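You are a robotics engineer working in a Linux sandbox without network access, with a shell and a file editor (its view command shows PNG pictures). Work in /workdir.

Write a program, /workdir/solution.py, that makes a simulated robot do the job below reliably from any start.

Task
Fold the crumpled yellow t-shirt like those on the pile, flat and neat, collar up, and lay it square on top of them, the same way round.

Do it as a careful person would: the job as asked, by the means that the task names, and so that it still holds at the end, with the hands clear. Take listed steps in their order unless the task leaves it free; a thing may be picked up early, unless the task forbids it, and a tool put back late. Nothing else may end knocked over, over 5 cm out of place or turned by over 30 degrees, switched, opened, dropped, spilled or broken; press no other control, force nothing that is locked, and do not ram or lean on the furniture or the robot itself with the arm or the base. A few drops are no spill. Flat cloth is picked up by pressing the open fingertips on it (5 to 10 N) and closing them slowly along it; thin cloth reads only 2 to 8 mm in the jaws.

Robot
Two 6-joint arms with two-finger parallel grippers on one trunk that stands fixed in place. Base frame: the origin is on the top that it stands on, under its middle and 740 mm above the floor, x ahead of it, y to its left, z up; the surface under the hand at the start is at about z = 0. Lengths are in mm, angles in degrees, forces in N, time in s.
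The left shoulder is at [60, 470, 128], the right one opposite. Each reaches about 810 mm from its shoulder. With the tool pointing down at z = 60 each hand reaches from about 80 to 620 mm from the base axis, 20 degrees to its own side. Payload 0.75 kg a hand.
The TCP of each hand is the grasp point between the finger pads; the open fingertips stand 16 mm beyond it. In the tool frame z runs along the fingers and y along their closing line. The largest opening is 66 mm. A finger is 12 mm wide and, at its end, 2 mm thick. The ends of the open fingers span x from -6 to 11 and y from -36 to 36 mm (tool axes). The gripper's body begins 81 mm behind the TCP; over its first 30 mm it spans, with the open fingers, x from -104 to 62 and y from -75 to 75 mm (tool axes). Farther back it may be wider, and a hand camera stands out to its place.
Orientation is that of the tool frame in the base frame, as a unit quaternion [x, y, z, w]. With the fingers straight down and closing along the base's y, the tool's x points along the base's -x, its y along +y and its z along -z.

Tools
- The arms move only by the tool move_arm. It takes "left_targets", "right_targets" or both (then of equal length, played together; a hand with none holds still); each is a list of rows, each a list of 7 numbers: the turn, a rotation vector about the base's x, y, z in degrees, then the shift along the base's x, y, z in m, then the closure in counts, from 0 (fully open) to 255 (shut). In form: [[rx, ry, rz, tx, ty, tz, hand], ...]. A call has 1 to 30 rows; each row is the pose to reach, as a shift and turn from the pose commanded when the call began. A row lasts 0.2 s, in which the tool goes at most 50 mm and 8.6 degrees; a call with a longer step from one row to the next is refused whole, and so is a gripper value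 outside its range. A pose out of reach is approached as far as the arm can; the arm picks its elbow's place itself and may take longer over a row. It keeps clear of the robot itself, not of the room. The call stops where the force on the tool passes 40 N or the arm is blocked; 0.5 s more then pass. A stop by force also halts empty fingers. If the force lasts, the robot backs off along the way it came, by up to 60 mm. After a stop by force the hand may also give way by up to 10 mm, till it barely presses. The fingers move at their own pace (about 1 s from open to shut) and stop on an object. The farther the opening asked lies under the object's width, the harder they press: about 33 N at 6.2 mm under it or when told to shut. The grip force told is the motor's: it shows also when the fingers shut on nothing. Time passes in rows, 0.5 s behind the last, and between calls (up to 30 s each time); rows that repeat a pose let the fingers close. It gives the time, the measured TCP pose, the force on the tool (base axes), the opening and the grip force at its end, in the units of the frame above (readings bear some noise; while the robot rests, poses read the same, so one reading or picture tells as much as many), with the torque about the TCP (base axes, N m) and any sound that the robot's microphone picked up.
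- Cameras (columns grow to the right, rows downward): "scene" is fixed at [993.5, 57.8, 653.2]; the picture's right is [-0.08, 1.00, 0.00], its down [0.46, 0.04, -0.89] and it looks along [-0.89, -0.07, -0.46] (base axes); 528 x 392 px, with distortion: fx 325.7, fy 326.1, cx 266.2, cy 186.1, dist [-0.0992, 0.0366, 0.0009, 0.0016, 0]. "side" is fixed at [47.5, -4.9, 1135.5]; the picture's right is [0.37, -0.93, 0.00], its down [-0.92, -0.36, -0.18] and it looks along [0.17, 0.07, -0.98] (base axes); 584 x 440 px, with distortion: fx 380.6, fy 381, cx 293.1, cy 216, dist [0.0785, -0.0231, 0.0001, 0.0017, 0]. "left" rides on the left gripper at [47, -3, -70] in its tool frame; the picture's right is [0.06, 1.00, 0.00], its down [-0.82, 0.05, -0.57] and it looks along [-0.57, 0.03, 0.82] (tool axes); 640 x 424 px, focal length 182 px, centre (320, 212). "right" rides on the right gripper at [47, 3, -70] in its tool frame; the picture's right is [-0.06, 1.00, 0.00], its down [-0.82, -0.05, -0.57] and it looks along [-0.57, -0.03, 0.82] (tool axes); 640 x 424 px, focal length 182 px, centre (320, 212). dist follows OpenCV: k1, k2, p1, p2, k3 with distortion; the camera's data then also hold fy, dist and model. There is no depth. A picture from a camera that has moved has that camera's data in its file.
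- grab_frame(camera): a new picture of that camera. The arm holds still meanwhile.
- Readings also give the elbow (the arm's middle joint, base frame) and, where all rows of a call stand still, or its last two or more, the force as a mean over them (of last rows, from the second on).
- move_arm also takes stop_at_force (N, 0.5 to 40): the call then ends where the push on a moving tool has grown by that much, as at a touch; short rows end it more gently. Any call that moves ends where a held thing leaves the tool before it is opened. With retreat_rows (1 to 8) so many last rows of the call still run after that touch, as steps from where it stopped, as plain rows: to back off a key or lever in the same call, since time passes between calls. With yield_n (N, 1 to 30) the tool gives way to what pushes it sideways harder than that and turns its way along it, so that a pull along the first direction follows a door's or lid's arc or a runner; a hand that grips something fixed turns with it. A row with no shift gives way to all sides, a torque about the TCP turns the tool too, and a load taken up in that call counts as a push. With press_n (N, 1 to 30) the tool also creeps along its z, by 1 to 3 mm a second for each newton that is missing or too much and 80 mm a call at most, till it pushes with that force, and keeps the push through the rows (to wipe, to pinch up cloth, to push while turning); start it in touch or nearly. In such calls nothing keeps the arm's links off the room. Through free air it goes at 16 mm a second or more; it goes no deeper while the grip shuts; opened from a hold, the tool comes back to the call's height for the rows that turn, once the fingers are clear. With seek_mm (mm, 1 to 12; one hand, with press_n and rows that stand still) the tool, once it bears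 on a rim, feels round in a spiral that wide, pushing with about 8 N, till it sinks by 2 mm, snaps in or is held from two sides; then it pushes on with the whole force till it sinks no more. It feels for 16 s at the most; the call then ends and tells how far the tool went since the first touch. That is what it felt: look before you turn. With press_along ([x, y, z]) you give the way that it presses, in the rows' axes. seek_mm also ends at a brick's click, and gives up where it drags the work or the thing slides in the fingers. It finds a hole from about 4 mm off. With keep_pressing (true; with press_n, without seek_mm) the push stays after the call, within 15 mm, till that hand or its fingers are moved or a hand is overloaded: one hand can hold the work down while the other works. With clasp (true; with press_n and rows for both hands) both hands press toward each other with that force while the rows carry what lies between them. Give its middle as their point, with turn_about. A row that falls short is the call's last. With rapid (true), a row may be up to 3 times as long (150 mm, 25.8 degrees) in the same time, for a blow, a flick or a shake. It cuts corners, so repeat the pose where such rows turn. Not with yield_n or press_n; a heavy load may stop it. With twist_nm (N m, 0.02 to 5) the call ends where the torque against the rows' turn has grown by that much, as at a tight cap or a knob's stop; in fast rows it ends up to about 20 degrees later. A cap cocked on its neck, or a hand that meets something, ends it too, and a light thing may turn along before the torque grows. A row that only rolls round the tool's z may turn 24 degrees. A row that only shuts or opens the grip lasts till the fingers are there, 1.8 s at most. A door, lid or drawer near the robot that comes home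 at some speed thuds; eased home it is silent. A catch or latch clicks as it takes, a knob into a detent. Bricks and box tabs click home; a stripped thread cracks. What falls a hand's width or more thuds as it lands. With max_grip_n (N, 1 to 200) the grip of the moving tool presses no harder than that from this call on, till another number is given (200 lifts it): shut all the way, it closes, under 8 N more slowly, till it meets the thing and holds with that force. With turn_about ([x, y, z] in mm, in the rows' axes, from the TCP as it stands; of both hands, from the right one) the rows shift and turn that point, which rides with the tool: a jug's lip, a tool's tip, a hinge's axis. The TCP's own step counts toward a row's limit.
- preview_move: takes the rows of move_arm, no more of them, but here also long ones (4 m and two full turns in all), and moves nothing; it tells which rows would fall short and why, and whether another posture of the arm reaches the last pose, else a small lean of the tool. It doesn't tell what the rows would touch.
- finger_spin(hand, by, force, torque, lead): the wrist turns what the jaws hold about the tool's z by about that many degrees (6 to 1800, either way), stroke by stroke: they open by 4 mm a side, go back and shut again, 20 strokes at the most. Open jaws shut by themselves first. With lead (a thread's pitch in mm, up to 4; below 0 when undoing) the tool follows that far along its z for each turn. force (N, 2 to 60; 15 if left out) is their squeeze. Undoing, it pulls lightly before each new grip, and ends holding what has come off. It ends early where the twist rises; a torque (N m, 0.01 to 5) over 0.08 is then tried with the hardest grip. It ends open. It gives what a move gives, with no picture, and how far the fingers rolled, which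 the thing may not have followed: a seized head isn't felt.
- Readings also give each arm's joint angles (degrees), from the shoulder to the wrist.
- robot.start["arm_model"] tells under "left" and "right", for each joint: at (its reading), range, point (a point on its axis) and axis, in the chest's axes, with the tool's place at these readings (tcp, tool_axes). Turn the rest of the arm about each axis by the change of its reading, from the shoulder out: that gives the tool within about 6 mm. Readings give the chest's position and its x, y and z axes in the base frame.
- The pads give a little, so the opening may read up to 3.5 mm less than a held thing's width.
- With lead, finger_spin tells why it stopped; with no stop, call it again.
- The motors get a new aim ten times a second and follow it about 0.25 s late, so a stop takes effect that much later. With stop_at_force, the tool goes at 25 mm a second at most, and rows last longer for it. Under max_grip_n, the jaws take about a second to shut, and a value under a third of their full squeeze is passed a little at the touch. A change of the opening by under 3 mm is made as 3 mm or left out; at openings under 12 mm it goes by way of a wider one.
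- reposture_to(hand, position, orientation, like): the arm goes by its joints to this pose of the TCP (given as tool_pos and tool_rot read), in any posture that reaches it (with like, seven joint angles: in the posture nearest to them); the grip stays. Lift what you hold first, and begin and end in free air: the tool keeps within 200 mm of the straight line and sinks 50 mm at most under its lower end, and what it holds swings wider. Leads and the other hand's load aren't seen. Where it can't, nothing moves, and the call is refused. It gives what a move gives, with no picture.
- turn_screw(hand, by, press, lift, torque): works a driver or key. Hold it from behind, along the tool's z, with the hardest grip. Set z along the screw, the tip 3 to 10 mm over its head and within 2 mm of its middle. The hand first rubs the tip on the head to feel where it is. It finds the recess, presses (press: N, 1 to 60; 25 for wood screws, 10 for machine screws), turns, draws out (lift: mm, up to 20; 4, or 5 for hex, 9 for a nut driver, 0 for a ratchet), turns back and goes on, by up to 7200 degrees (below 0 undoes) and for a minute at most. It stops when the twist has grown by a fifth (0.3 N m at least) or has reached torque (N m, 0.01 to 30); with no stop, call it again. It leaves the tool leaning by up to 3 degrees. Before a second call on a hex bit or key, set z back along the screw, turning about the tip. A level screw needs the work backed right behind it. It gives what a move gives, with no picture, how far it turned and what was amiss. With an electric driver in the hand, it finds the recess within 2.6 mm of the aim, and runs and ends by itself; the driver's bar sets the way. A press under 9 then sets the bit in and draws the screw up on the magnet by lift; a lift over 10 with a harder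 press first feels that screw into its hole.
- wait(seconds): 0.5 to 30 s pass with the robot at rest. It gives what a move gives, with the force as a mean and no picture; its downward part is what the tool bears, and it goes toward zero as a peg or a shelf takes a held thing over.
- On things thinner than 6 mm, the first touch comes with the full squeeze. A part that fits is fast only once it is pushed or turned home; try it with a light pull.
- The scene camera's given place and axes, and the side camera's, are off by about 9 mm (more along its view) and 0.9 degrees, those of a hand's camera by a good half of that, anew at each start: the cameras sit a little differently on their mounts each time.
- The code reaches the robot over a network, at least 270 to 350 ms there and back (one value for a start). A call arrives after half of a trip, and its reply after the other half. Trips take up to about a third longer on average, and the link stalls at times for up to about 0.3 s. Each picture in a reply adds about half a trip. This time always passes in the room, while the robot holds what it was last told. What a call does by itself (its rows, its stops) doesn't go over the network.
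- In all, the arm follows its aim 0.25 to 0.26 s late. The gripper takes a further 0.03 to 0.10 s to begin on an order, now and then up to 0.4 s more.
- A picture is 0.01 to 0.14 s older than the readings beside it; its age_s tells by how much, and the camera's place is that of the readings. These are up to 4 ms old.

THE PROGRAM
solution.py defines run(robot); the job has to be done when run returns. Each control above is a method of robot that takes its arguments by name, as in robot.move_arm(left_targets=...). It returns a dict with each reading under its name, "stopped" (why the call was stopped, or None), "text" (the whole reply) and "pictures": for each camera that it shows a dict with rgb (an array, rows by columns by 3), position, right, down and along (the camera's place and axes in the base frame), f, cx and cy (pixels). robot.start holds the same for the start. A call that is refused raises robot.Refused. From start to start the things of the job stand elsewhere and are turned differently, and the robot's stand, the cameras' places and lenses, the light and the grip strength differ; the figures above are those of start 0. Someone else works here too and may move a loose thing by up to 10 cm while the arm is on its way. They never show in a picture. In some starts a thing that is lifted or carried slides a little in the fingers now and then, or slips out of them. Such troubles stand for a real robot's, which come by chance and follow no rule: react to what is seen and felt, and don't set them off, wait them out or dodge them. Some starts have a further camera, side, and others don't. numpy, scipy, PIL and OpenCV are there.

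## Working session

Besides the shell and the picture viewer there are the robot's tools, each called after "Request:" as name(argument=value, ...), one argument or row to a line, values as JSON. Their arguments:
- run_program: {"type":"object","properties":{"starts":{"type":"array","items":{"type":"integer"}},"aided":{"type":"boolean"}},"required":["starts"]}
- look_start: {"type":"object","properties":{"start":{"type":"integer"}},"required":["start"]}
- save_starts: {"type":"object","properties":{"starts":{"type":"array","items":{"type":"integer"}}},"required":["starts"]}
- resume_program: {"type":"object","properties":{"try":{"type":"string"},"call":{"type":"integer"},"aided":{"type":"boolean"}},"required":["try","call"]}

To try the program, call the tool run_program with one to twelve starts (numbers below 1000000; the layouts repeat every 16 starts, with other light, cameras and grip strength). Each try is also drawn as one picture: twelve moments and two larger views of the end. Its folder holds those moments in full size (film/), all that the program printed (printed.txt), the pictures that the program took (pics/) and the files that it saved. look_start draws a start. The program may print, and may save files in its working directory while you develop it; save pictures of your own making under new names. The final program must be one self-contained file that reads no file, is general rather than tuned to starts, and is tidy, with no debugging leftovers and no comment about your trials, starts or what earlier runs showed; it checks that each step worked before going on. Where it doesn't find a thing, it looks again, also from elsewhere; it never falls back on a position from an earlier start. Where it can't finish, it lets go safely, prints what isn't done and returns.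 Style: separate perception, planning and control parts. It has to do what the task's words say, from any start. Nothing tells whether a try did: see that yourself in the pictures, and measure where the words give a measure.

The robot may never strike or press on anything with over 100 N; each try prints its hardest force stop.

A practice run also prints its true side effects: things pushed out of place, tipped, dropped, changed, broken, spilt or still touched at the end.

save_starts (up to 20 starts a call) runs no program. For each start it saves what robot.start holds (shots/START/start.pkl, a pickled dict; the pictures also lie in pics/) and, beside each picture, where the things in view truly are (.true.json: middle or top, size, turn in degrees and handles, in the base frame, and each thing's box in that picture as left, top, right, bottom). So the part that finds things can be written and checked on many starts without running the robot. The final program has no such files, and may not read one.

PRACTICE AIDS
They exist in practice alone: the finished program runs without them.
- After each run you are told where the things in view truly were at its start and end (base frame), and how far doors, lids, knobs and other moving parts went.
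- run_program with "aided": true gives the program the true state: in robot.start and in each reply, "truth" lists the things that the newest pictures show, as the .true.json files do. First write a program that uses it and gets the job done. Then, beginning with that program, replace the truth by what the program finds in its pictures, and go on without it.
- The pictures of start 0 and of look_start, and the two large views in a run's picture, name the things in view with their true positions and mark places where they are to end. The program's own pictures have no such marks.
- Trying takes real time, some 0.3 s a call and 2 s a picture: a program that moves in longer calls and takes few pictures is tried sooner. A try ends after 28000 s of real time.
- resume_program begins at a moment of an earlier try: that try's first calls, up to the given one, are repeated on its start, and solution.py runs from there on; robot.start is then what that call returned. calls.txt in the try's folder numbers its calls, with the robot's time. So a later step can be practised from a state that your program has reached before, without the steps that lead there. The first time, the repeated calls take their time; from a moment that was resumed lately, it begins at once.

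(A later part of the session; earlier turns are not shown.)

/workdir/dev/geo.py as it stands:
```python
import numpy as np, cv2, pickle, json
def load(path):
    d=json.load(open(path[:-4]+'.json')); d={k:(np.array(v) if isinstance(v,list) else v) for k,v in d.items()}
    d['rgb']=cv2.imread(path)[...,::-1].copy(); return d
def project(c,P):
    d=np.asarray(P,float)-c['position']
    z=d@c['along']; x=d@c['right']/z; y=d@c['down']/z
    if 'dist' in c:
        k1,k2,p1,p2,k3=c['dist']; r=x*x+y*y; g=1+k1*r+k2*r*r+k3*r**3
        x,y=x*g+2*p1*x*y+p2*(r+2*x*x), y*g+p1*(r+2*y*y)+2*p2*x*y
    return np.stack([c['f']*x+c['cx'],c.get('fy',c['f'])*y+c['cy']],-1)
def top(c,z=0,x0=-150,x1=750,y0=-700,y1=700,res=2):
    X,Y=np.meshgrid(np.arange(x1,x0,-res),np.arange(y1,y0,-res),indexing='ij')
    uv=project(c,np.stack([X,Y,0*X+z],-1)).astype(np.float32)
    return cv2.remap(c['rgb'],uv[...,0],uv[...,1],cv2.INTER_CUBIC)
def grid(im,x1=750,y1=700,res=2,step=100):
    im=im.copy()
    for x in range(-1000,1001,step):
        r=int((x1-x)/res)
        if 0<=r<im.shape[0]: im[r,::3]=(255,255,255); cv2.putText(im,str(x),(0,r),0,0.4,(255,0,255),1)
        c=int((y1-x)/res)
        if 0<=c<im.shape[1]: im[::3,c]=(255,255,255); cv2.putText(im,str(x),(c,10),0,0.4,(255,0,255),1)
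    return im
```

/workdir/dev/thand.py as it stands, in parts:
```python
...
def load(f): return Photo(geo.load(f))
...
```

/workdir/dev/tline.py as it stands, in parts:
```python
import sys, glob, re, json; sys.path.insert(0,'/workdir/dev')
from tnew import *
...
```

```bash
cd /workdir; cat src/f_ctl.py src/g_job.py
```

```text
# ======================================================================================
# Control: the hands
# ======================================================================================

ROW_SHIFT, ROW_TURN, MAX_ROWS = 49.0, 8.4, 30


def rows_along(route, pace, least):
    """Evenly timed rows along a route of {hand: state}, none longer than the pace allows."""
    states = {hand: np.array([stop[hand] for stop in route]) for hand in route[0]}
    effort = np.zeros(len(route) - 1)
    for hand in states:
        stances = Stances(hand, states[hand])
        turns = np.degrees((stances.rotation[1:] * stances.rotation[:-1].inv()).magnitude())
        effort = np.max([effort, length(np.diff(stances.tcp, axis=0)) / ROW_SHIFT, turns / ROW_TURN], axis=0)
    effort = np.r_[0, np.cumsum(effort / pace + 1e-6)]
    count = max(least, int(np.ceil(1.02 * effort[-1])))
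    return [{hand: np.array([np.interp(done, effort, column) for column in states[hand].T]) for hand in states}
            for done in np.linspace(0, effort[-1], count + 1)[1:]]


class Hands:
    """Moves the two hands along fingertip paths.

    It keeps each hand's wanted state and its commanded one, which leans as far as the arm needs."""

    def __init__(self, robot):
        self.robot, self.reply, self.room = robot, robot.start, Room()
        self.wanted, self.state = {}, {}
        for hand in HANDS:
            self.adopt_reading(hand, 0.0 if self.reply[f"{hand}_finger_force"] > 5 else min(OPEN, self.width(hand)))

    def width(self, hand):
        return self.reply[f"{hand}_gripper_width"]

    def holds(self, hand):
        return self.state[hand][OPENING] == 0 and self.width(hand) > 0.7

    def place(self, hand):
        """Where the fingertips were told to be."""
        return self.state[hand][PLACE].copy()

    def span(self):
        return length(self.place(LEFT)[:2] - self.place(RIGHT)[:2])

    def pose(self, hand):
        """The TCP's place and the tool's axes, as read."""
        return np.array(self.reply[f"{hand}_tool_pos"]), Rotation.from_quat(self.reply[f"{hand}_tool_rot"]).as_matrix()

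    def lag(self, hand):
        """How far the hand stands off its command."""
        return self.pose(hand)[0] - Stances(hand, self.state[hand]).tcp[0]

    def others(self, hands):
        return {hand: self.state[hand] for hand in HANDS if hand not in hands}

    def adopt_reading(self, hand, opening):
        position, axes = self.pose(hand)
        yaw, lean = attitude(axes, bearing(hand, position))
        self.wanted[hand] = self.state[hand] = np.r_[position + tip_offset(axes, opening), yaw, lean, opening]

    def move(self, paths, pace=1.0, trimmed=False, rigid=False):
        """Plays {hand: [Goal, ...]} together; raises Setback if a hand is stopped or falls short.

        A trimmed move aims off by as much as the hands now stand off their commands.
        A rigid one, for small moves about a stance that has been checked, does not lean."""
        trims = {hand: trimmed * np.clip(-self.lag(hand), -15, 15) for hand in paths}
        rows, wanted = self.plan(paths, pace, trims, rigid)
        for first in range(0, len(rows), MAX_ROWS):
            self.play(rows[first:first + MAX_ROWS], rapid=pace > 1)
        self.wanted.update(wanted)

    def carry(self, paths, pace=1.0, trimmed=False):
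        """A move at whose end its hands must still hold the shirt."""
        self.move(paths, pace, trimmed)
        for hand in paths:
            if not self.holds(hand):
                raise Setback(f"the shirt slipped from the {hand} hand")

    def plan(self, paths, pace, trims, rigid):
        """Rows of {hand: state}, and the states wanted at the end."""
        wanted, now = ({hand: states[hand] for hand in paths} for states in (self.wanted, self.state))
        rows = []
        for goals in zip_longest(*paths.values(), fillvalue=Goal()):
            ends = {hand: goal.after(wanted[hand], trims[hand]) for hand, goal in zip(paths, goals)}
            parts = 1 + int(max(length(ends[hand][PLACE] - wanted[hand][PLACE]) for hand in paths) / 60)
            route = [now]
            for share in np.arange(1, parts + 1) / parts:
                between = {hand: wanted[hand] + share * (ends[hand] - wanted[hand]) for hand in paths}
                route.append(between if rigid else leaning(between, route[-1], self.others(paths), self.room))
            rows += rows_along(route, pace, max(goal.rows for goal in goals))
            wanted, now = ends, route[-1]
        return rows, wanted

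    def play(self, rows, rapid):
        arguments = {"rapid": True} if rapid else {}
        for hand in rows[0]:
            start, stances = Stances(hand, self.state[hand]), Stances(hand, [row[hand] for row in rows])
            arguments[f"{hand}_targets"] = np.c_[
                (stances.rotation * start.rotation[0].inv()).as_rotvec(degrees=True), (stances.tcp - start.tcp) / 1000,
                np.clip(255 * (1 - stances.states[:, OPENING] / OPEN), 0, 255)].tolist()
        try:
            self.reply = self.robot.move_arm(**arguments)
        except self.robot.Refused as refusal:
            raise Setback(f"a move was refused: {refusal}")
        self.state.update(rows[-1])
        self.wanted.update(rows[-1])
        astray = [hand for hand in rows[0] if length(self.lag(hand)) > 45]
        if self.reply["stopped"] or astray:
            for hand in rows[0]:
                self.adopt_reading(hand, self.state[hand][OPENING])
            raise Setback(self.reply["stopped"] or f"the {astray[0]} hand fell short")

    def pinch_states(self, spots, pinch, floor):
        return cheapest({hand: pinch_offers(hand, np.r_[spot.inset(pinch.inset), floor + 10], spot.inward + 90,
                                            pinch.opening, pinch.strictness, pinch.tilts[hand])
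                         for hand, spot in spots.items()}, self.others(spots), self.room)

    def reaches(self, hand, spot, pinch, floor=0.0):
        try:
            return bool(self.pinch_states({hand: spot}, pinch, floor))
        except Setback:
            return False

    def approach(self, states, floor):
        """Brings the fingertips down to just above their places."""
        self.move({hand: [Goal((None, None, max(self.place(hand)[2], floor + 85))),
                          Goal((*state[:2], floor + 85), state[YAW], state[LEAN], state[OPENING]),
                          Goal((None, None, floor + 22), rows=2)] for hand, state in states.items()}, pace=2)

    def pinch(self, spots, pinch, floor=0.0):
        """Presses the open fingertips on the cloth and closes them; tries again, firmer, where they catch too little."""
        for attempt in range(3):
            states = self.pinch_states(spots, pinch, floor)
            if attempt:
                self.move({hand: [Goal(opening=pinch.opening), Goal((*state[:2], floor + 26), state[YAW], state[LEAN])]
                           for hand, state in states.items()}, pace=2)
            else:
                self.approach(states, floor)
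            aims = {hand: state[:2] - 0.8 * np.clip(self.lag(hand)[:2], -8, 8) for hand, state in states.items()}
            self.move({hand: [Goal((*aim, floor - pinch.depth), rows=2), Goal(), Goal(opening=0), Goal((*aim, floor + LIFT))]
                       for hand, aim in aims.items()}, rigid=True)
            spots = {hand: spot for hand, spot in spots.items()
                     if self.width(hand) <= pinch.least and not (attempt and self.holds(hand))}
            if not spots:
                return
            pinch = pinch._replace(inset=pinch.inset + pinch.creep, opening=min(OPEN, pinch.opening + 10),
                                   depth=pinch.depth + 4)
        raise Setback("the fingers did not catch the cloth")

    def release(self, hands=HANDS, opening=34):
        self.move({hand: [Goal(opening=opening), Goal(self.place(hand) + (0, 0, 55))] for hand in hands})

    def park(self, hands=HANDS):
        """Raises the hands, opens them and takes them out of the cameras' way."""
        paths = {}
        for hand in hands:
            place = self.place(hand)
            place[:2] += 0.15 * (PARK[hand][:2] - place[:2])
            paths[hand] = [Goal((*place[:2], max(place[2], 150))), Goal(PARK[hand], 0, (0, 0), OPEN)]
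        self.move(paths, pace=1.8)

    def put_down(self):
        """Lays down whatever the hands hold and clears the table of them, as far as they can be moved."""
        holding = {hand: self.place(hand) for hand in HANDS if self.holds(hand)}
        steps = [partial(self.park, [hand]) for hand in HANDS if hand not in holding]
        if holding:
            steps += [partial(self.move, lowering_paths(holding), 1.5), partial(self.release, holding)]
        shut = [hand for hand in HANDS if self.state[hand][OPENING] == 0 and hand not in holding]
        for step in [partial(self.release, shut)] * bool(shut) + steps + [self.park]:
            with suppress(Setback):
                step()


# ======================================================================================
# Control: the job
# ======================================================================================

# The share of what is allowed up to which each attempt accepts a flaw, and the share that the task itself allows.
SLACKS, TASK_SLACK = (1.0, 1.0, 1.0, 1.15, 1.15, 1.3, 1.3, np.inf), 1.3


class Job:
    def __init__(self, robot):
        self.eyes, self.hands = Eyes(robot), Hands(robot)
        self.pile, self.slack, self.face_down = None, SLACKS[0], False

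    def carry_out(self):
        """Folds and stacks the shirt, anew if it comes out badly; returns what is amiss in the end."""
        self.hands.park()
        self.hands.room = Room(self.eyes.shirt().view)
        for self.slack in SLACKS:
            try:
                return [flaw for flaw, share in self.fold_and_stack().items() if share > TASK_SLACK]
            except Setback as setback:
                trouble = str(setback)
                self.hands.put_down()
        return ["the shirt is not folded and stacked", trouble]

    def check(self, flaws):
        worst = max(flaws, key=flaws.get)
        if flaws[worst] > self.slack:
            raise Setback(worst)
        return flaws

    def fold_and_stack(self):
        self.pile = self.pile or self.view_pile("red")
        shirt, frame = self.spread()
        for side in (-1, 1):
            shirt = self.tuck(shirt, frame, side, first=side < 0)
        frame = shirt.squared(frame, 40, 370)
        self.check(strip_flaws(shirt, frame, self.pile))
        self.pile = self.view_pile("red")
        self.stack(shirt, frame)
        return self.check(packet_flaws(self.view_pile("yellow"), self.pile))

    def view_pile(self, colour):
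        """The packet on top of the pile, looked at from afar and from right above."""
        overview, shirt = self.eyes.search(colour, self.pile.top if self.pile else 0.0)
        place = shirt.points.mean(axis=0)
        for tries_left in (1, 0):
            self.hands.move({RIGHT: lookout_path(place)}, pace=1.5)
            closeup = self.eyes.photo(RIGHT)
            self.hands.park([RIGHT])
            try:
                return top_of_pile(overview, closeup, colour)
            except Setback:
                if not tries_left:
                    raise
            overview, place = self.eyes.search(colour, 0.0)[0], place - (0, 40)

    def spread(self):
        """Brings the shirt flat and face up beside the pile; returns it with its frame."""
        drape, shirt = flat_drape(self.pile), self.eyes.shirt()
        hem = None if self.face_down else shirt.hem()
        for tries_left in (2, 1, 0):
            self.drape_by_hem(hem or self.open_out(shirt), drape)
            shirt = self.eyes.shirt()
            self.face_down = not shirt.shows_print()
            try:
                if self.face_down:
                    raise Setback("the shirt lies face down")
                return shirt, flat_frame(shirt, drape.frame)
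            except Setback:
                if not tries_left:
                    raise
            hem = None if self.face_down else shirt.far_corners(Frame(drape.frame.origin, drape.frame.axis + 180))

    def open_out(self, shirt):
        """Opens the shirt between the hands, changing corners until its hem shows; returns the hem's corners."""
        self.take_both_ends(shirt)
        for changes_left in (3, 2, 1, 0):
            self.drape(OPENING_DRAPE, min(self.hands.span() + 5, 480))
            shirt = self.eyes.shirt()
            hem = shirt.hem() or shirt.rolled_hem(OPENING_DRAPE.frame)
            if hem:
                self.hands.release()
                return hem
            changes = corners_to_change_to(shirt, {hand: self.hands.place(hand)[:2] for hand in HANDS})
            changes = [change for change in changes if self.hands.reaches(*change, CORNER_PINCH)]
            if not changes or not changes_left:
                raise Setback("the shirt's hem does not show")
            hand, corner = changes[0]
            self.hands.release([hand])
            self.hands.pinch({hand: corner}, CORNER_PINCH)

    def take_both_ends(self, shirt):
        """The left hand hangs the shirt and lays it in a line; the right one takes the end that hung lowest."""
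        corners = corners_to_hang_by(shirt, self.face_down)
        for _ in range(3):
            if self.pile.covers(shirt.points.mean(axis=0), margin=30):
                corners = corners_to_unstack_by(self.eyes.shirt(self.pile.top + 20), self.pile)
            if not self.take_corner(LEFT, corners):
                self.take_corner(RIGHT, corners)
                raise Setback("the shirt lay out of the left hand's reach")
            rise, fall = hanging_paths(self.hands.place(LEFT))
            self.hands.carry({LEFT: rise}, pace=1.6)
            self.hands.carry({LEFT: fall}, pace=1.2)
            shirt, hold = self.eyes.shirt(), self.hands.place(LEFT)[:2]
            for corner in corners_to_open_by(shirt, hold):
                if self.hands.reaches(RIGHT, corner, CORNER_PINCH):
                    self.hands.pinch({RIGHT: corner}, CORNER_PINCH)
                    return
            corners = sorted(shirt.corners(), key=lambda corner: -length(corner.place - hold))
            self.hands.release([LEFT])
        raise Setback("the shirt does not hang out to its length")

    def take_corner(self, hand, corners):
        """Pinches the first of the corners that the hand reaches, on the pile or clear of it; False if there is none."""
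        for corner in corners:
            if self.pile.covers(corner.inset(PILE_PINCH.inset), margin=-8):
                pinch, floor = PILE_PINCH, self.pile.top
            elif self.pile.covers(corner.inset(HEAP_PINCH.inset), margin=30):
                continue
            else:
                pinch, floor = HEAP_PINCH, 0.0
            if self.hands.reaches(hand, corner, pinch, floor):
                self.hands.pinch({hand: corner}, pinch, floor)
                return True
        return False

    def drape(self, drape, span, yaws=None):
        rise, fall = draping_paths(drape, self.hands.wanted, span, yaws)
        self.hands.carry(rise, pace=1.4)
        self.hands.carry(fall)

    def drape_by_hem(self, hem, drape):
        spots = hem_spots(hem)
        self.hands.pinch(spots, HEM_PINCH)
        turn = wrap(drape.frame.axis + 90 - heading(spots[LEFT].place - spots[RIGHT].place))
        self.drape(drape, self.hands.span() - 10, {hand: self.hands.wanted[hand][YAW] + turn for hand in HANDS})
        self.hands.release()
        self.hands.park()

    def tuck(self, shirt, frame, side, first):
        """Tucks one side of the shirt under it; returns the shirt as it lies then."""
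        spots, ends, inward = fold_line(shirt, frame, side, (self.pile.size[0] - FLARE) / 2, first)
        self.hands.pinch(spots, FOLD_PINCH)
        for paths in tucking_paths(ends, inward, self.hands.wanted):
            self.hands.carry(paths)
        self.hands.release(opening=26)
        self.hands.park()
        return self.eyes.shirt(7.0)

    def shifts_to_crease(self):
        """How far along the strip each hand is from the crease, going by the print's band; None if that does not show."""
        edges = {hand: band_edge(self.eyes.photo(hand).data["rgb"], SIDE[hand]) for hand in HANDS}
        return None if None in edges.values() else {hand: edge - BAND_TO_CREASE for hand, edge in edges.items()}

    def take_crease(self, shirt, frame):
        """Pinches the strip. A first touch tells how high the table is and how far the print's band is from each hand."""
        hands, (across, along) = self.hands, frame.basis
        states = hands.pinch_states(crease_spots(shirt, frame, self.pile), CREASE_PINCH, 0.0)
        hands.approach({hand: np.r_[state[:2] + (FIRST_TOUCH + 20) * along, state[2:]] for hand, state in states.items()}, 20.0)
        hands.move({hand: [Goal((*state[:2] + FIRST_TOUCH * along, 22), state[YAW], state[LEAN]),
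                           Goal((None, None, -4), rows=3), Goal()] for hand, state in states.items()}, rigid=True)
        floors = {hand: hands.place(hand)[2] + hands.lag(hand)[2] - STRIP_THICKNESS for hand in HANDS}
        aims = {hand: hands.place(hand)[:2] - 0.5 * (hands.lag(hand)[:2] @ across) * across for hand in HANDS}
        shifts = self.shifts_to_crease() or dict.fromkeys(HANDS, -FIRST_TOUCH)
        for _ in range(3):
            aims = {hand: aim + shifts[hand] * along for hand, aim in aims.items()}
            hands.move({hand: pressing_path(aim, floors[hand], SIDE[hand] * across) for hand, aim in aims.items()}, rigid=True)
            shifts = self.shifts_to_crease()
            if not shifts or min(shifts.values()) > -11:
                break
        hands.move({hand: [Goal(opening=0), Goal((None, None, floor + LIFT))] for hand, floor in floors.items()}, rigid=True)
        self.check({f"the {hand} hand did not catch the strip with its flap": abs(hands.width(hand) - 6.4) / 1.9 for hand in HANDS})

    def stack(self, shirt, frame):
        """Lays the strip doubled on the pile, and lays it again while it does not come down square."""
        hands, pile = self.hands, self.pile
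        self.take_crease(shirt, frame)
        paths = partial(carrying_paths, top=pile.top, grip=dict(hands.wanted), axis=frame.axis)
        bed = Frame(pile.frame.at(3, 6 - pile.size[1] / 2), pile.frame.axis + 1.5)
        hands.carry({hand: [Goal(hands.place(hand) + (0, 0, 225)), *path] for hand, path in paths(HANGING, bed).items()})
        for tries_left in (2, 1, 0):
            for route in LANDING:
                hands.carry(paths(route, bed), trimmed=True)
            better = better_bed(bed, self.eyes.shirt(pile.top + 10), pile)
            if not better or not tries_left:
                break
            hands.carry(paths(PEELING, bed))
            bed = better
        hands.move({hand: [Goal(opening=30), *path] for hand, path in paths(BRUSHING, bed).items()}, trimmed=True)
        hands.park()


def run(robot):
    job = Job(robot)
    try:
        faults = job.carry_out()
    except Exception as error:
        job.hands.put_down()
        faults = ["the shirt is not folded and stacked", str(error)]
    print("Not done: " + "; ".join(faults) if faults else "The shirt lies folded on the pile.")
```

```bash
cd /workdir; cat dev/spy.py dev/v21.py dev/build.py; cat dev/tpack2.py; cat dev/story.py; ls runs | tail -15
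```

```text
"""Runs dev/sol.py with logging; variants are set by the caller."""
import sys; sys.path.insert(0, '/workdir/dev')
import sol, traceback
from sol import *
from wrap import *
R = [None]
def after(owner, name, tell):
    f = getattr(owner, name)
    def g(*a, **k):
        try: r = f(*a, **k)
        except Setback as e: log('SETBACK in', name, ':', e); raise
        except Exception: log('ERROR in', name, traceback.format_exc()); raise
        tell(r, *a, **k); return r
    setattr(owner, name, g)
def looked(r, eyes, height=4.0):
    name = sys._getframe(2).f_code.co_name; draw(R[0], r.view.rgb, name, [], [c.place for c in r.corners()]); log('LOOK', name, 'area', int(area(r.mask)//100))
after(sol.Eyes, 'shirt', looked)
after(sol.Hands, 'pinch', lambda r, H, spots, p, floor=0: [log('PINCH', h, s.inset(p.inset), tuple(p), 'dev', round(wrap(H.state[h][YAW]-s.inward, 180)), 'lean', H.state[h][LEAN], 'held', H.width(h), 'at', H.place(h)+H.lag(h)) for h, s in spots.items()])
after(sol, 'flat_frame', lambda fr, s, bed: log('FLAT', fr.origin, round(fr.axis), 'W', s.sides(fr, 20), s.sides(fr, 100), 'neck', s.neck(fr), 'u', fr.local(s.points).min(0), fr.local(s.points).max(0)))
after(sol, 'fold_line', lambda r, s, fr, side, F, first: log('FOLD', side, round(F), 'spots', *[fr.local(r[0][h].place) for h in HANDS[::-1]], 'ends', *[fr.local(r[1][h]) for h in HANDS[::-1]]))
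short = lambda r: ' '.join('%.2f' % v for v in r.values())
after(sol, 'strip_flaws', lambda r, s, fr, pile: log('STRIP', fr.origin, round(fr.axis), *[s.sides(fr, v) for v in (25, 100, 200, 300, 370)], 'neck', s.neck(fr), short(r)))
after(sol, 'packet_flaws', lambda r, p, pile: log('RESULT', pile.frame.local(p.frame.origin), round(p.frame.axis-pile.frame.axis), p.size, round(area(p.shirt.mask)/np.prod(p.size), 2), 'neck', p.shirt.neck(p.frame), 'rise', round(p.top-pile.top), short(r)))
def piled(p, o, c, colour):
    log('PILE', colour, p.frame.origin, round(p.frame.axis, 1), p.size, round(p.top))
    if colour == 'yellow': draw(R[0], p.shirt.view.rgb, 'pile', [p.shirt.border])
after(sol, 'top_of_pile', piled)
after(sol.Job, 'fold_and_stack', lambda r, *a: log('ATTEMPT', short(r)))
after(sol.Job, 'carry_out', lambda r, *a: log('END', r))
def before(owner, name, do):
    f = getattr(owner, name)
    def g(*a, **k): do(*a, **k); return f(*a, **k)
    setattr(owner, name, g)
def limit(seconds):
    def check(*a, **k):
        if R[0].t > seconds: raise RuntimeError('out of time')
    before(sol.Job, 'drape', check); before(sol.Job, 'take_both_ends', check)
def run(robot):
    R[0] = Logged(robot); sol.run(R[0])
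import sys; sys.path.insert(0, '/workdir/dev')
from spy import *
limit(340)
sol.SLACKS = (1e9,)*4
def pics(*names):
    for n in names: R[0].grab_frame(camera=n)
def tell(n, H):
    out = []
    for h in HANDS: out += ['|', H.state[h][:6], 'lag', H.lag(h), 'F', np.array(H.reply[h+'_wrist_force']), H.width(h)]
    log(n, *out)
def moved(r, H, paths, *a, **k):
    who = sys._getframe(2).f_code.co_name
    if who == 'take_crease': tell(who.upper(), H)
    if who == 'stack': tell('BRUSH', H)
def carried(r, H, paths, *a, **k):
    if sys._getframe(2).f_code.co_name == 'stack': tell('CARRY', H)
after(sol.Hands, 'move', moved)
after(sol.Hands, 'carry', carried)
after(sol, 'band_edge', lambda r, *a: log('EDGE', r and round(r, 1)))
def bedded(r, bed, shirt, pile):
    aside = np.mean([shirt.sides(pile.frame, v) for v in (45, 55, 65)])
    beyond = np.median([shirt.ends(pile.frame, aside + u)[1] for u in range(-40, 41, 10)]) - pile.size[1] / 2
    log('BED', bed.origin, round(bed.axis, 1), 'aside %.1f beyond %.1f' % (aside, beyond), 'sides', *[shirt.sides(pile.frame, v) for v in (20, 55, 80)], 'next', r and (r.origin, round(r.axis, 1)))
after(sol, 'better_bed', bedded)
after(sol.Job, 'stack', lambda *a: pics('scene'))

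MODE = {16: 'strip', 18: 'strip', 20: 'strip', 22: 'strip', 19: 'catch', 21: 'catch', 23: 'held', 24: 'held'}.get(START, 'final')
DONE = []
def force(mode):
    def f(*a, **k):
        if mode == MODE and not DONE: DONE.append(1); log('FORCED', mode); raise Setback('forced')
    return f
after(sol, 'strip_flaws', force('strip')); after(sol.Job, 'take_crease', force('catch')); after(sol, 'better_bed', force('held')); after(sol, 'packet_flaws', force('final'))
before(sol.Job, 'fold_and_stack', lambda *a: DONE.append(1) if R[0].t > 60 else None)
import glob, sys
out = sys.argv[1] if len(sys.argv) > 1 else '/workdir/dev/sol.py'
open(out, 'w').write(''.join(open(f).read() for f in sorted(glob.glob('/workdir/src/[a-z]_*.py'))))
import sys, glob, re; sys.path.insert(0,'/workdir/dev')
import geo, sol, numpy as np, cv2
from sol import *
np.set_printoptions(precision=0, suppress=True, linewidth=220)
num=lambda s:[float(x) for x in re.findall(r'-?\d+\.?\d*',s)]
def packets(d):
    S=sorted(glob.glob(d+'/pics/*_side.png'))[1:]; H=sorted(glob.glob(d+'/pics/*_right.png'))[1:]; n=lambda f:int(f.split('/')[-1].split('_')[0])
    p0=Photo(geo.load(S[0])); p0.calibrate()
    def pair(k):
        h=[h for h in H if n(h)<=k][-1]; o=Photo(geo.load([s for s in S if n(s)<n(h)][-1])); o.correction=p0.correction; return o,Photo(geo.load(h))
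    info={}
    for l in open(d+'/log.txt'):
        m=re.match(r'  #(\d+)',l)
        if m: k=int(m[1])
        if l.startswith('STRIP'): s=num(l.split('neck')[0])[3:]; info=dict(w=[int(s[i+1]-s[i]) for i in range(0,10,2)],nk=num(l.split('neck')[1])[0],laid=[])
        if l.startswith('TAKE_CREASE'): t=num(l); info['catch']=(t[12],t[25])
        if l.startswith('BED'): b=num(l.split('sides')[1].split('next')[0]); info['laid'].append((int(b[3]-b[2]),*[int(x) for x in num(l.split('aside')[1])[:2]]))
        if l.startswith('PILE red'): red=k
        if l.startswith('PILE yellow'):
            o,c=pair(k); yield top_of_pile(*pair(red),'red'), top_of_pile(o,c,'yellow'), o, c, info
if __name__=='__main__':
    ims=[]
    for d in sorted(sum([glob.glob(f'/workdir/runs/{r}_start*') for r in sys.argv[2:]],[])):
      for pile,p,o,ph,info in packets(d):
        sh=p.shirt; ps=np.array([sh.sides(pile.frame,v) for v in (-70,0,65)])*(-1,1)-pile.size[0]/2
        try: fl=' '.join('%.2f'%v for v in packet_flaws(p,pile).values())
        except Setback: fl='no collar'
        print(d.split('/')[-1],*info.values(),'|',p.size,'edges',ps.ravel(),fl)
        U,V=np.meshgrid(np.arange(125,-125,-0.9),np.arange(140,-140,-0.9))
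        uv=ph.project(np.dstack([pile.frame.at(U,V),0*U+p.top-10]),ph.correction).astype(np.float32); im=cv2.remap(ph.data['rgb'],uv[...,0],uv[...,1],cv2.INTER_CUBIC)
        P=lambda u,v:(int((125-u)/.9),int((140-v)/.9)); cv2.rectangle(im,P(94.5,114.5),P(-94.5,-114.5),(255,255,255),1)
        cv2.putText(im,d.split('/')[-1],(3,12),0,.45,(255,255,255)); ims.append(im)
    cols=5; ims+=[0*ims[0]]*(-len(ims)%cols)
    cv2.imwrite(sys.argv[1],np.vstack([np.hstack(ims[i:i+cols]) for i in range(0,len(ims),cols)])[...,::-1])
import sys,re,glob
for a in sys.argv[2:]:
    L=open(f'/workdir/runs/{sys.argv[1]}_start{a}/log.txt').read().split('\n'); out=[]; t=0; n=0
    for l in L:
        m=re.match(r'  #(\d+)( t=([\d.]+))?',l)
        if m:
            n=m[1]; t=m[3] or t
            continue
        if l.startswith('LOOK'): out.append({'spread':'S','take_both_ends':'T','open_out':'O','tuck':'K','stack':'B'}.get(l.split()[1],'L')+n)
        elif l.startswith('SETBACK in fold'): out.append(f'!!{l.split(":",1)[1][:44]} @{t}\n   ')
        elif l.startswith('ERROR in fold'): out.append('ERROR')
        elif l.startswith('STRIP'): out.append('['+l.rsplit(']',1)[1].strip()+']')
        elif l.startswith('RESULT'): out.append('{'+l.split(']',1)[1].split(']')[0].split('[')[1]+' '+l.split('rise')[1][4:]+'}')
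        elif l.startswith('FLAT'): out.append('flat')
    print(a,' '.join(out))
020_start26
020_start27
020_start29
021_start16
021_start18
021_start19
021_start20
021_start21
021_start22
021_start23
021_start24
021_start25
021_start26
021_start27
021_start29
```

```bash
cd /workdir; python3 dev/story.py 021 16 29 18 19 20 21 22 23 24 25 26 27; cat dev/tpack.py; ls runs/021_start16 | head -20; head -c 1500 runs/021_start16/calls.txt
```

```text
16 L2 S7 T12 O17 S25 flat K32 K39 [0.92 0.33 0.36] !! forced @108.7
    S43 T48 O53 O59 S67 flat K74 K81 [0.80 0.87 0.07] B100 B107 {193. 222. 0.46 1.20 0.37 1.26 0.17 0.30 0.13}
29 L2 S7 T12 O17 S25 flat K32 K39 [0.98 0.38 0.07] B58 {180. 223. 0.35 0.89 0.18 0.65 -0.03 0.23 0.27} !! forced @145.0
    S69 T70 !! stopped in row 4 (left hand): the held thin @162.5
    S78 T79 T86 T92 T98 O103 O109 S119 flat K126 K135 [0.40 0.51 0.07] B154 {217. 223. 1.73 1.05 1.06 1.16 -0.27 0.55 1.07}
18 L2 S7 T12 O17 S25 flat K34 K43 [0.56 0.18 0.50] !! forced @121.8
    S47 T52 O57 O63 S71 S78 S85 !! the collar does not show at the shirt's far @251.8
    S89 T94 O99 S107 T112 T118 ERROR
19 L2 S7 T12 O17 S25 flat K32 K39 [1.22 0.43 0.36] !! forced @126.8
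    S55 T60 T66 O71 S79 T84 O89 O95 S103 flat K110 K117 [1.25 0.44 0.64] B136 {167. 226. 0.98 0.96 0.54 0.49 0.01 0.44 0.27}
20 L2 S7 T12 O17 S25 flat K32 K39 [0.14 0.46 0.79] !! forced @104.5
    S43 T48 O53 O59 S67 flat K74 K81 [0.22 0.33 0.36] B100 {182. 226. 0.22 0.62 0.04 0.38 -0.21 0.14 0.27}
21 L2 S7 T12 O17 S25 flat K32 K41 [0.78 0.75 0.07] !! forced @133.6
    S57 T62 T68 O73 S81 T86 O91 O97 S105 flat K112 K119 [0.84 0.66 0.07] B138 B145 {164. 215. 1.17 1.08 0.42 0.26 0.57 0.36 0.13}
22 L2 S7 T12 O17 S25 flat K32 K39 [0.85 0.42 0.79] !! forced @94.8
    S43 T48 O53 O59 S67 flat K74 K81 [0.60 0.39 0.50] B100 {179. 224. 0.45 0.90 0.94 0.19 -0.47 0.26 0.93}
23 L2 S7 T12 O17 S25 flat K32 K39 [0.76 1.09 0.21] B58 !! forced @134.9
    S62 T67 O72 O78 O84 !! stopped in row 7 (right hand): the force on @212.5
    S91 T96 O101 O107 O113 S121 T126 ERROR
24 L2 S7 T12 O17 O23 O29 O35 S43 flat K50 K57 [0.42 0.45 0.50] B76 !! forced @187.0
    S80 T85 T91 O96 O102 S110 T115 O120 O126 ERROR
25 L2 S7 T12 O17 S25 flat K32 K39 [0.67 0.35 0.07] B58 {179. 224. 0.41 1.01 0.38 0.35 -0.02 0.17 0.53} !! forced @147.0
    S69 T70 T77 O82 S90 flat K97 K104 [0.53 0.43 0.79] B123 B130 {176. 219. 0.61 1.11 0.23 0.50 0.02 0.22 0.67}
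26 L2 S7 T12 O17 S25 flat K32 K39 [0.30 0.50 0.21] B58 B65 B72 !! the collar does not show at the shirt's far @172.8
    S83 T84 T91 O96 O102 O108 S116 flat K123 K130 [0.82 0.25 0.79] B149 {184. 219. 0.18 1.59 0.85 0.74 0.39 0.21 0.67}
27 L2 S7 T12 O17 S25 flat K32 K39 [0.68 0.33 0.07] B58 {194. 226. 0.44 0.68 0.23 0.71 0.03 0.16 0.13} !! forced @142.9
    S69 T70 !! the shirt slipped from the left hand @161.1
    S77 T78 T83 O88 O94 O100 O106 !! the shirt's hem does not show @239.6
    S110 T115 O120 O126 S134 T139 T145 ERROR
import sys, glob, re, pickle; sys.path.insert(0,'/workdir/dev')
import geo, sol, numpy as np, cv2
from sol import *
np.set_printoptions(precision=0, suppress=True, linewidth=200)
def packets(d):
    L=open(d+'/log.txt').read()
    if 'PILE yellow' not in L: return
    S=sorted(glob.glob(d+'/pics/*_side.png'))[1:]; H=sorted(glob.glob(d+'/pics/*_right.png'))[1:]
    p0=Photo(geo.load(S[0])); p0.calibrate(); n=lambda f:int(f.split('/')[-1].split('_')[0])
    def pair(h):
        o=Photo(geo.load([s for s in S if n(s)<n(h)][-1])); o.correction=p0.correction; return o,Photo(geo.load(h))
    return top_of_pile(*pair(H[0]),'red'), top_of_pile(*pair(H[-1]),'yellow'), pair(H[-1])[1]
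if __name__=='__main__':
    ims=[]
    for d in sorted(sum([glob.glob(f'/workdir/runs/{r}_start*') for r in sys.argv[2:]],[])):
        r=packets(d)
        if not r: continue
        pile,p,ph=r; fr=p.frame; sh=p.shirt
        band=lambda q: np.ptp(q.frame.local(GRID[largest(shrunk(q.shirt.view.blue & q.shirt.mask,2))])[:,0])
        vs=np.linspace(25-p.size[1]/2,p.size[1]/2-40,12); sd=np.array([sh.sides(fr,v) for v in vs])
        dev=[np.abs(sd[:,i]-np.polyval(np.polyfit(vs,sd[:,i],1),vs)).max() for i in (0,1)]
        ps=np.array([sh.sides(pile.frame,v) for v in (-75,0,65)])*(-1,1)-pile.size[0]/2
        try: nk=sh.neck(fr)
        except Setback: nk=None
        inner=shrunk(sh.view.yellow & sh.mask,8)&(fr.local(GRID)[...,1]<p.size[1]/2-70); li=sh.view.light; m=inner.astype(np.float32)
        bl=lambda s: cv2.GaussianBlur(li*m,(0,0),s)/np.maximum(cv2.GaussianBlur(m,(0,0),s),1e-3)
        rough=(bl(2)-bl(10))[inner]
        print(d[-11:],p.size,'fill %.3f (pile %.3f)'%(area(sh.mask)/np.prod(p.size),area(pile.shirt.mask)/np.prod(pile.size)),'band',band(p).round(),band(pile).round(),'w',np.ptp(sd,axis=1)[[0,5,11]],'dev',np.array(dev),'edges',ps.ravel(),'neck',nk,'rough %.3f %.3f'%(rough.std(),np.percentile(rough,1)))
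        U,V=np.meshgrid(np.arange(125,-125,-0.9),np.arange(140,-140,-0.9))
        uv=ph.project(np.dstack([pile.frame.at(U,V),0*U+p.top-10]),np.zeros(6)).astype(np.float32); im=cv2.remap(ph.data['rgb'],uv[...,0],uv[...,1],cv2.INTER_CUBIC)
        cv2.putText(im,d[-11:],(3,12),0,.45,(255,255,255)); ims.append(im)
    cols=5; ims+=[0*ims[0]]*(-len(ims)%cols)
    cv2.imwrite(sys.argv[1],np.vstack([np.hstack(ims[i:i+cols]) for i in range(0,len(ims),cols)])[...,::-1])
calls.txt
film
film.png
log.txt
pics
printed.txt
solution.py
v002_carry_out.png
v007_spread.png
v012_take_both_ends.png
v017_open_out.png
v025_spread.png
v032_tuck.png
v039_tuck.png
v043_spread.png
v048_take_both_ends.png
v053_open_out.png
v059_open_out.png
v067_spread.png
v074_tuck.png
1 1.6 s move_arm
2 1.9 s grab_frame
3 2.9 s grab_frame
4 5.1 s move_arm
5 5.5 s grab_frame
6 7.6 s move_arm
7 8.2 s grab_frame
8 11.1 s move_arm
9 18.0 s move_arm
10 21.8 s move_arm
11 26.8 s move_arm
12 27.2 s grab_frame
13 30.7 s move_arm
14 33.0 s move_arm
15 36.0 s move_arm
16 39.6 s move_arm
17 40.0 s grab_frame
18 42.7 s move_arm
19 45.1 s move_arm
20 52.1 s move_arm
21 56.3 s move_arm
22 61.5 s move_arm
23 63.4 s move_arm
24 65.9 s move_arm
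25 66.4 s grab_frame
26 69.8 s move_arm
27 77.1 s move_arm
28 79.7 s move_arm
29 82.5 s move_arm
30 84.8 s move_arm
31 87.5 s move_arm
32 87.8 s grab_frame
33 91.6 s move_arm
34 98.9 s move_arm
35 101.4 s move_arm
36 104.1 s move_arm
37 105.7 s move_arm
38 108.7 s move_arm
39 109.1 s grab_frame
40 110.8 s move_arm
41 112.1 s move_arm
42 113.5 s move_arm
43 113.9 s grab_frame
44 117.0 s move_arm
45 120.1 s move_arm
46 123.7 s move_arm
47 128.7 s move_arm
48 129.1 s grab_frame
49 132.5 s move_arm
50 134.9 s move_arm
51 137.8 s move_arm
52 141.4 s move_arm
53 141.8 s grab_frame
54 144.9 s move_arm
55 147.3 s move_arm
56 154.1 s move_arm
57 157.1 s move_arm
58 160.7 s move_arm
59 161.1 s grab_frame
60 163.4 s move_arm
61 165.8 s move_arm
62 172.7 s move_arm
63 176.1 s move_arm
64 181.3 s move_arm
65 183.3 s move_arm
66 185.7 s move_arm
67 186.1 s grab_frame
68 189.5 s move_arm
69 197.0 s move_arm
70 199.3 s move_arm
71 201.9 s move_arm
72 204.0 s move_arm
73 206.7 s move_arm
74 207.1 s grab_frame
75 210.9 s move_arm
76 218.3 s move_arm
```

```bash
cd /workdir; ls runs/021_start16/pics | tr '\n' ' '; echo; grep -n -B3 -A1 "PILE" runs/021_start16/log.txt | head -60; cat dev/wrap.py dev/geo.py | head -120
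```

```text
000_left.json 000_left.png 000_right.json 000_right.png 000_scene.json 000_scene.png 000_side.json 000_side.png 002_side.json 002_side.png 003_side.json 003_side.png 006_right.json 006_right.png 008_side.json 008_side.png 016_side.json 016_side.png 023_side.json 023_side.png 034_side.json 034_side.png 045_side.json 045_side.png 054_side.json 054_side.png 059_side.json 059_side.png 066_side.json 066_side.png 072_side.json 072_side.png 080_side.json 080_side.png 091_side.json 091_side.png 099_side.json 099_side.png 108_side.json 108_side.png 109_side.json 109_side.png 111_right.json 111_right.png 116_left.json 116_left.png 117_right.json 117_right.png 119_left.json 119_left.png 120_right.json 120_right.png 129_side.json 129_side.png 137_side.json 137_side.png 141_scene.json 141_scene.png 142_side.json 142_side.png 144_right.json 144_right.png 
4-  #3 pic [[109, 58, 3], [167, 79, 2], [186, 8, 1], [135, 194, 2]] [213.0, 102.0, 2.0] 0.22 65.0 corners [[272, 89], [124, 197], [50, 72], [152, -21]] red [[135.0, -251.0, 52.0]]
5-  #4 t=5.1 real=2 cpu=0.2 | r [ 162. -273.  358.] F[-3. -3. -7.] w66.1  
6-  #6 t=7.6 real=2 cpu=0.0 | r [ 299. -538.  238.] F[ 0. -0.  3.] w66.1  
7:PILE red [ 132. -252.] 1.5 [178. 213.] 71
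8-  #7 pic [[109, 58, 3], [167, 79, 2], [186, 8, 1], [135, 194, 2]] [213.0, 102.0, 2.0] 0.22 65.0 corners [[272, 89], [124, 197], [50, 72], [152, -21]] red [[135.0, -251.0, 52.0]]
--
123-  #82 pic [[101, 32, 7], [108, 37, 1], [424, 174, 3], [444, 66, 5]] [518.0, 109.0, 2.0] 0.44 29.0 corners [[530, 33], [495, 184], [90, 101], [113, -39]] red [[135.0, -251.0, 52.0]]
124-  #83 t=231.6 real=3 cpu=0.1 | r [ 150. -250.  360.] F[-2. -3. -6.] w66.1  
125-  #85 t=234.0 real=3 cpu=0.0 | r [ 300. -539.  241.] F[ 1. -1.  3.] w66.1  
126:PILE red [ 132. -252.] 1.2 [178. 213.] 70
127-  #86 t=237.3 real=6 cpu=0.4 | l [335. 109.  63.] F[ 2. -1.  3.] w66.1 | r [347.  36.  63.] F[0. 1. 3.] w66.1  
--
171-  #111 pic [[210, -256, 74], [221, -282, 67], [203, -217, 73], [196, -298, 80]] [236.0, -249.0, 64.0] 0.27 98.0 corners [[224, -355], [221, -151], [20, -188], [22, -322]] red [[135.0, -251.0, 52.0]]
172-  #112 t=281.8 real=3 cpu=0.1 | r [ 161. -263.  360.] F[-3. -3. -7.] w66.1  
173-  #114 t=284.3 real=3 cpu=0.1 | r [ 301. -541.  240.] F[ 1. -0.  2.] w66.1  
174:PILE yellow [ 131. -256.] 3.4 [193. 222.] 94
175-RESULT [-4. -1.] 2 [193. 222.] 0.86 neck [  2. 113.] rise 24 0.46 1.20 0.37 1.26 0.17 0.30 0.13
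"""Logging wrapper for development runs."""
import os, time, builtins, numpy as np, cv2
np.set_printoptions(precision=0, suppress=True, linewidth=220)
LOG = open('log.txt', 'w', buffering=1)
START = int(''.join(c for c in os.getcwd().split('start')[-1].split('_')[0] if c.isdigit()))
def log(*a): builtins.print(*a, file=LOG)
class Logged:
    def __init__(s, robot):
        s.robot = robot; s.start = robot.start; s.Refused = robot.Refused; s.n = 0; s.t = 0; s.truth = None; s.things = []; s.note(robot.start)
    def note(s, r):
        s.t = r.get('t', s.t); s.cpu = time.process_time()
        for t in r.get('truth', []):
            if 'yellow' in t['name']: s.truth = t
        s.things = r.get('truth', s.things)
    def move_arm(s, **kw):
        t = time.time(); cpu = time.process_time()-s.cpu; r = s.robot.move_arm(**kw); s.n += 1; s.note(r)
        log('  #%d t=%.1f real=%.0f cpu=%.1f' % (s.n, s.t, time.time()-t, cpu), *[f"| {h[0]} {np.array(r[h+'_tool_pos'])} F{np.array(r[h+'_wrist_force'])} w{r[h+'_gripper_width']}" for h in ('left', 'right') if h+'_targets' in kw], r['stopped'] or '', [l for l in r['text'].split('\n') if ':' not in l[:24] and l][:3] if 'row' in r['text'] else '')
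        return r
    def grab_frame(s, camera):
        r = s.robot.grab_frame(camera=camera); s.n += 1; s.note(r)
        if s.truth and camera == 'side': log('  #%d pic' % s.n, np.array(s.truth['own_corners']).round().astype(int).tolist(), s.truth['neck'], s.truth['lies_open'], s.truth['top_z'], 'corners', np.array(s.truth.get('corners', [[0, 0]]))[:, :2].astype(int).tolist(), 'red', [t['centre'] for t in s.things if 'red' in t['name']])
        return r
    def __getattr__(s, k):
        def f(**kw):
            r = getattr(s.robot, k)(**kw); s.n += 1; s.note(r); return r
        return f
def px(p): return np.round((np.array((380, 650))-1-(np.asarray(p, float)[..., :2]-(-100., -620.))/2)[..., ::-1]).astype(np.int32)
def draw(robot, rgb, name, lines=(), dots=()):
    im = np.ascontiguousarray(rgb[::-1, ::-1].astype(np.uint8))
    for l, c in zip(lines, [(255, 0, 255), (0, 255, 255), (0, 255, 0), (255, 255, 255)]*3): cv2.polylines(im, [px(l)], True, c, 1)
    for d in dots: cv2.circle(im, tuple(map(int, px(d))), 4, (0, 255, 0), 1)
    t = robot.truth
    if t:
        for k, q in zip(['H1', 'H2', 'S1', 'S2', 'N'], t['own_corners']+[t['neck']]):
            u = tuple(map(int, px(q))); cv2.circle(im, u, 2, (255, 0, 0), -1); cv2.putText(im, k, u, 0, .4, (0, 0, 255), 1)
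    cv2.imwrite(f'v{robot.n:03d}_{name}.png', im[..., ::-1])
import numpy as np, cv2, pickle, json
def load(path):
    d=json.load(open(path[:-4]+'.json')); d={k:(np.array(v) if isinstance(v,list) else v) for k,v in d.items()}
    d['rgb']=cv2.imread(path)[...,::-1].copy(); return d
def project(c,P):
    d=np.asarray(P,float)-c['position']
    z=d@c['along']; x=d@c['right']/z; y=d@c['down']/z
    if 'dist' in c:
        k1,k2,p1,p2,k3=c['dist']; r=x*x+y*y; g=1+k1*r+k2*r*r+k3*r**3
        x,y=x*g+2*p1*x*y+p2*(r+2*x*x), y*g+p1*(r+2*y*y)+2*p2*x*y
    return np.stack([c['f']*x+c['cx'],c.get('fy',c['f'])*y+c['cy']],-1)
def top(c,z=0,x0=-150,x1=750,y0=-700,y1=700,res=2):
    X,Y=np.meshgrid(np.arange(x1,x0,-res),np.arange(y1,y0,-res),indexing='ij')
    uv=project(c,np.stack([X,Y,0*X+z],-1)).astype(np.float32)
    return cv2.remap(c['rgb'],uv[...,0],uv[...,1],cv2.INTER_CUBIC)
def grid(im,x1=750,y1=700,res=2,step=100):
    im=im.copy()
    for x in range(-1000,1001,step):
        r=int((x1-x)/res)
        if 0<=r<im.shape[0]: im[r,::3]=(255,255,255); cv2.putText(im,str(x),(0,r),0,0.4,(255,0,255),1)
        c=int((y1-x)/res)
        if 0<=c<im.shape[1]: im[::3,c]=(255,255,255); cv2.putText(im,str(x),(c,10),0,0.4,(255,0,255),1)
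    return im
```

```bash
cd /workdir; python3 - <<'E'
s=open('dev/tpack2.py').read()
s=s.replace("H=sorted(glob.glob(d+'/pics/*_right.png'))[1:];","H=[h for h in sorted(glob.glob(d+'/pics/*_right.png'))[1:] if json.load(open(h[:-3]+'json'))['position'][2]>300];").replace("import sys, glob, re;","import sys, glob, re, json;")
s=s.replace("h=[h for h in H if n(h)<=k][-1];","h=H[k];")
s=s.replace("""        m=re.match(r'  #(\\d+)',l)
        if m: k=int(m[1])
""","""        if l.startswith('PILE') or l.startswith('SETBACK in top_of_pile'): k+=1
""").replace("    info={}\n","    info={}; k=-1\n")
open('dev/tpack2.py','w').write(s)
E
rm -f view/*.png; python3 dev/tpack2.py view/a.png 020 021
```

```text
020_start16 [156, 156, 155, 157, 161] 2.0 [(182, -2, -11)] (6.7, 6.8) | [178. 218.] edges [ -7. -12.   1.  -8.   4.  -2.] 0.37 0.85 0.00 0.47 0.45 0.29 0.40
020_start19 [149, 149, 151, 153, 152] -14.0 [(172, -10, 6), (190, 9, -4), (198, 3, 1)] (4.8, 6.7) | [193. 220.] edges [-10.  -9.  -0.  -0.   7.  11.] 0.43 0.70 0.27 0.89 -0.42 0.38 1.60
020_start20 [165, 163, 158, 160, 156] -8.0 [(178, 0, 3)] (7.0, 6.2) | [184. 222.] edges [ -2. -12.   9. -17.  18. -12.] 0.16 1.09 0.72 0.68 -0.23 0.34 0.27
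020_start21 [167, 168, 164, 167, 175] 16.0 [(196, 1, -7)] (5.2, 3.8) | [194. 225.] edges [12. -9. 10.  1.  9.  4.] 0.55 0.69 0.88 0.51 0.07 0.38 0.27
020_start22 [159, 157, 159, 154, 157] -12.0 [(190, -6, 4)] (6.8, 6.4) | [193. 226.] edges [-8. -7.  6. -5. 18. -2.] 0.36 0.86 0.81 0.67 0.02 0.27 0.67
020_start24 [160, 156, 152, 154, 157] -10.0 [(186, -8, 1)] (6.3, 5.7) | [187. 216.] edges [  0. -12.   5.  -1.   6.   4.] 0.38 0.82 0.37 0.39 -0.09 0.25 0.40
020_start25 [156, 158, 156, 156, 163] -10.0 [(189, -8, -13), (194, 5, -3)] (7.3, 7.8) | [192. 221.] edges [-14. -11.  -1.   3.   4.  10.] 0.30 0.94 0.14 1.26 0.24 0.36 0.80
020_start26 [155, 156, 155, 155, 164] -2.0 [(193, -1, -5)] (7.0, 7.2) | [190. 217.] edges [-11.  -3.  -4.   4.   4.   7.] 0.38 0.79 0.16 0.82 0.47 0.27 0.80
020_start27 [148, 153, 158, 154, 165] 8.0 [(180, -13, 7), (192, 1, 0)] (5.3, 6.2) | [192. 229.] edges [-7. -7.  4.  3.  9.  4.] 0.33 0.66 0.14 0.70 -0.21 0.35 0.67
020_start29 [159, 160, 157, 159, 168] 2.0 [(204, 5, 4)] (6.7, 7.2) | [197. 221.] edges [ 4. -8.  8.  3. 11.  7.] 0.58 0.59 0.40 0.66 -0.22 0.41 0.40
021_start16 [147, 146, 144, 147, 157] 4.0 [(197, 10, -3), (197, 0, -2)] (6.5, 6.1) | [193. 222.] edges [-10. -19.   3.  -6.  10.   7.] 0.46 1.20 0.37 1.26 0.17 0.30 0.13
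021_start19 [155, 151, 148, 144, 145] -6.0 [(168, -6, -1)] (6.7, 6.7) | [167. 226.] edges [-14. -14.  -6. -10.   1. -13.] 0.98 0.96 0.54 0.49 0.01 0.44 0.27
021_start20 [161, 160, 159, 156, 158] -2.0 [(184, 5, 7)] (6.2, 6.8) | [182. 226.] edges [-8. -5. -1. -2.  2.  3.] 0.22 0.62 0.04 0.38 -0.21 0.14 0.27
021_start21 [159, 154, 146, 142, 152] 4.0 [(162, 10, -15), (166, 3, 2)] (6.2, 6.0) | [164. 215.] edges [-11. -16. -12. -13.  -9.  -4.] 1.17 1.08 0.42 0.26 0.57 0.36 0.13
021_start22 [159, 159, 158, 153, 156] -4.0 [(174, -4, 3)] (6.2, 8.4) | [179. 224.] edges [ -6. -10.   8. -11.  14. -13.] 0.45 0.90 0.94 0.19 -0.47 0.26 0.93
021_start25 [153, 150, 153, 157, 167] 4.0 [(180, 0, 2)] (5.9, 7.3) | [179. 224.] edges [-15.  -6.  -5.  -3.   2.   0.] 0.41 1.01 0.38 0.35 -0.02 0.17 0.53
021_start25 [156, 149, 152, 153, 156] -8.0 [(171, -9, -7), (174, 1, 0)] (7.3, 7.6) | [176. 219.] edges [-17.  -9.  -9.  -6.  -0.  -2.] 0.61 1.11 0.23 0.50 0.02 0.22 0.67
021_start26 [159, 161, 160, 161, 167] 0.0 [(178, -3, 12), (198, 9, 10), (209, 3, 0)] (6.1, 8.2) | [204. 236.] edges [-11.   6.   2.  12.  12.  15.] no collar
021_start26 [147, 151, 153, 153, 157] -8.0 [(184, 2, 5)] (7.4, 6.5) | [184. 219.] edges [-26.   3. -14.   4.   0.   7.] 0.18 1.59 0.85 0.74 0.39 0.21 0.67
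021_start27 [160, 161, 161, 152, 155] 2.0 [(194, -5, 5)] (6.2, 5.6) | [194. 226.] edges [-6. -9.  6. -3. 15.  4.] 0.44 0.68 0.23 0.71 0.03 0.16 0.13
021_start29 [147, 148, 148, 148, 150] 2.0 [(172, -4, 8)] (6.0, 6.7) | [180. 223.] edges [ -4. -13.  -2.  -9.   5.  -2.] 0.35 0.89 0.18 0.65 -0.03 0.23 0.27
021_start29 [168, 166, 163, 160, 165] 4.0 [(206, 0, 9)] (6.2, 6.2) | [217. 223.] edges [  7. -13.  15.  -0.  19.  22.] 1.73 1.05 1.06 1.16 -0.27 0.55 1.07
```

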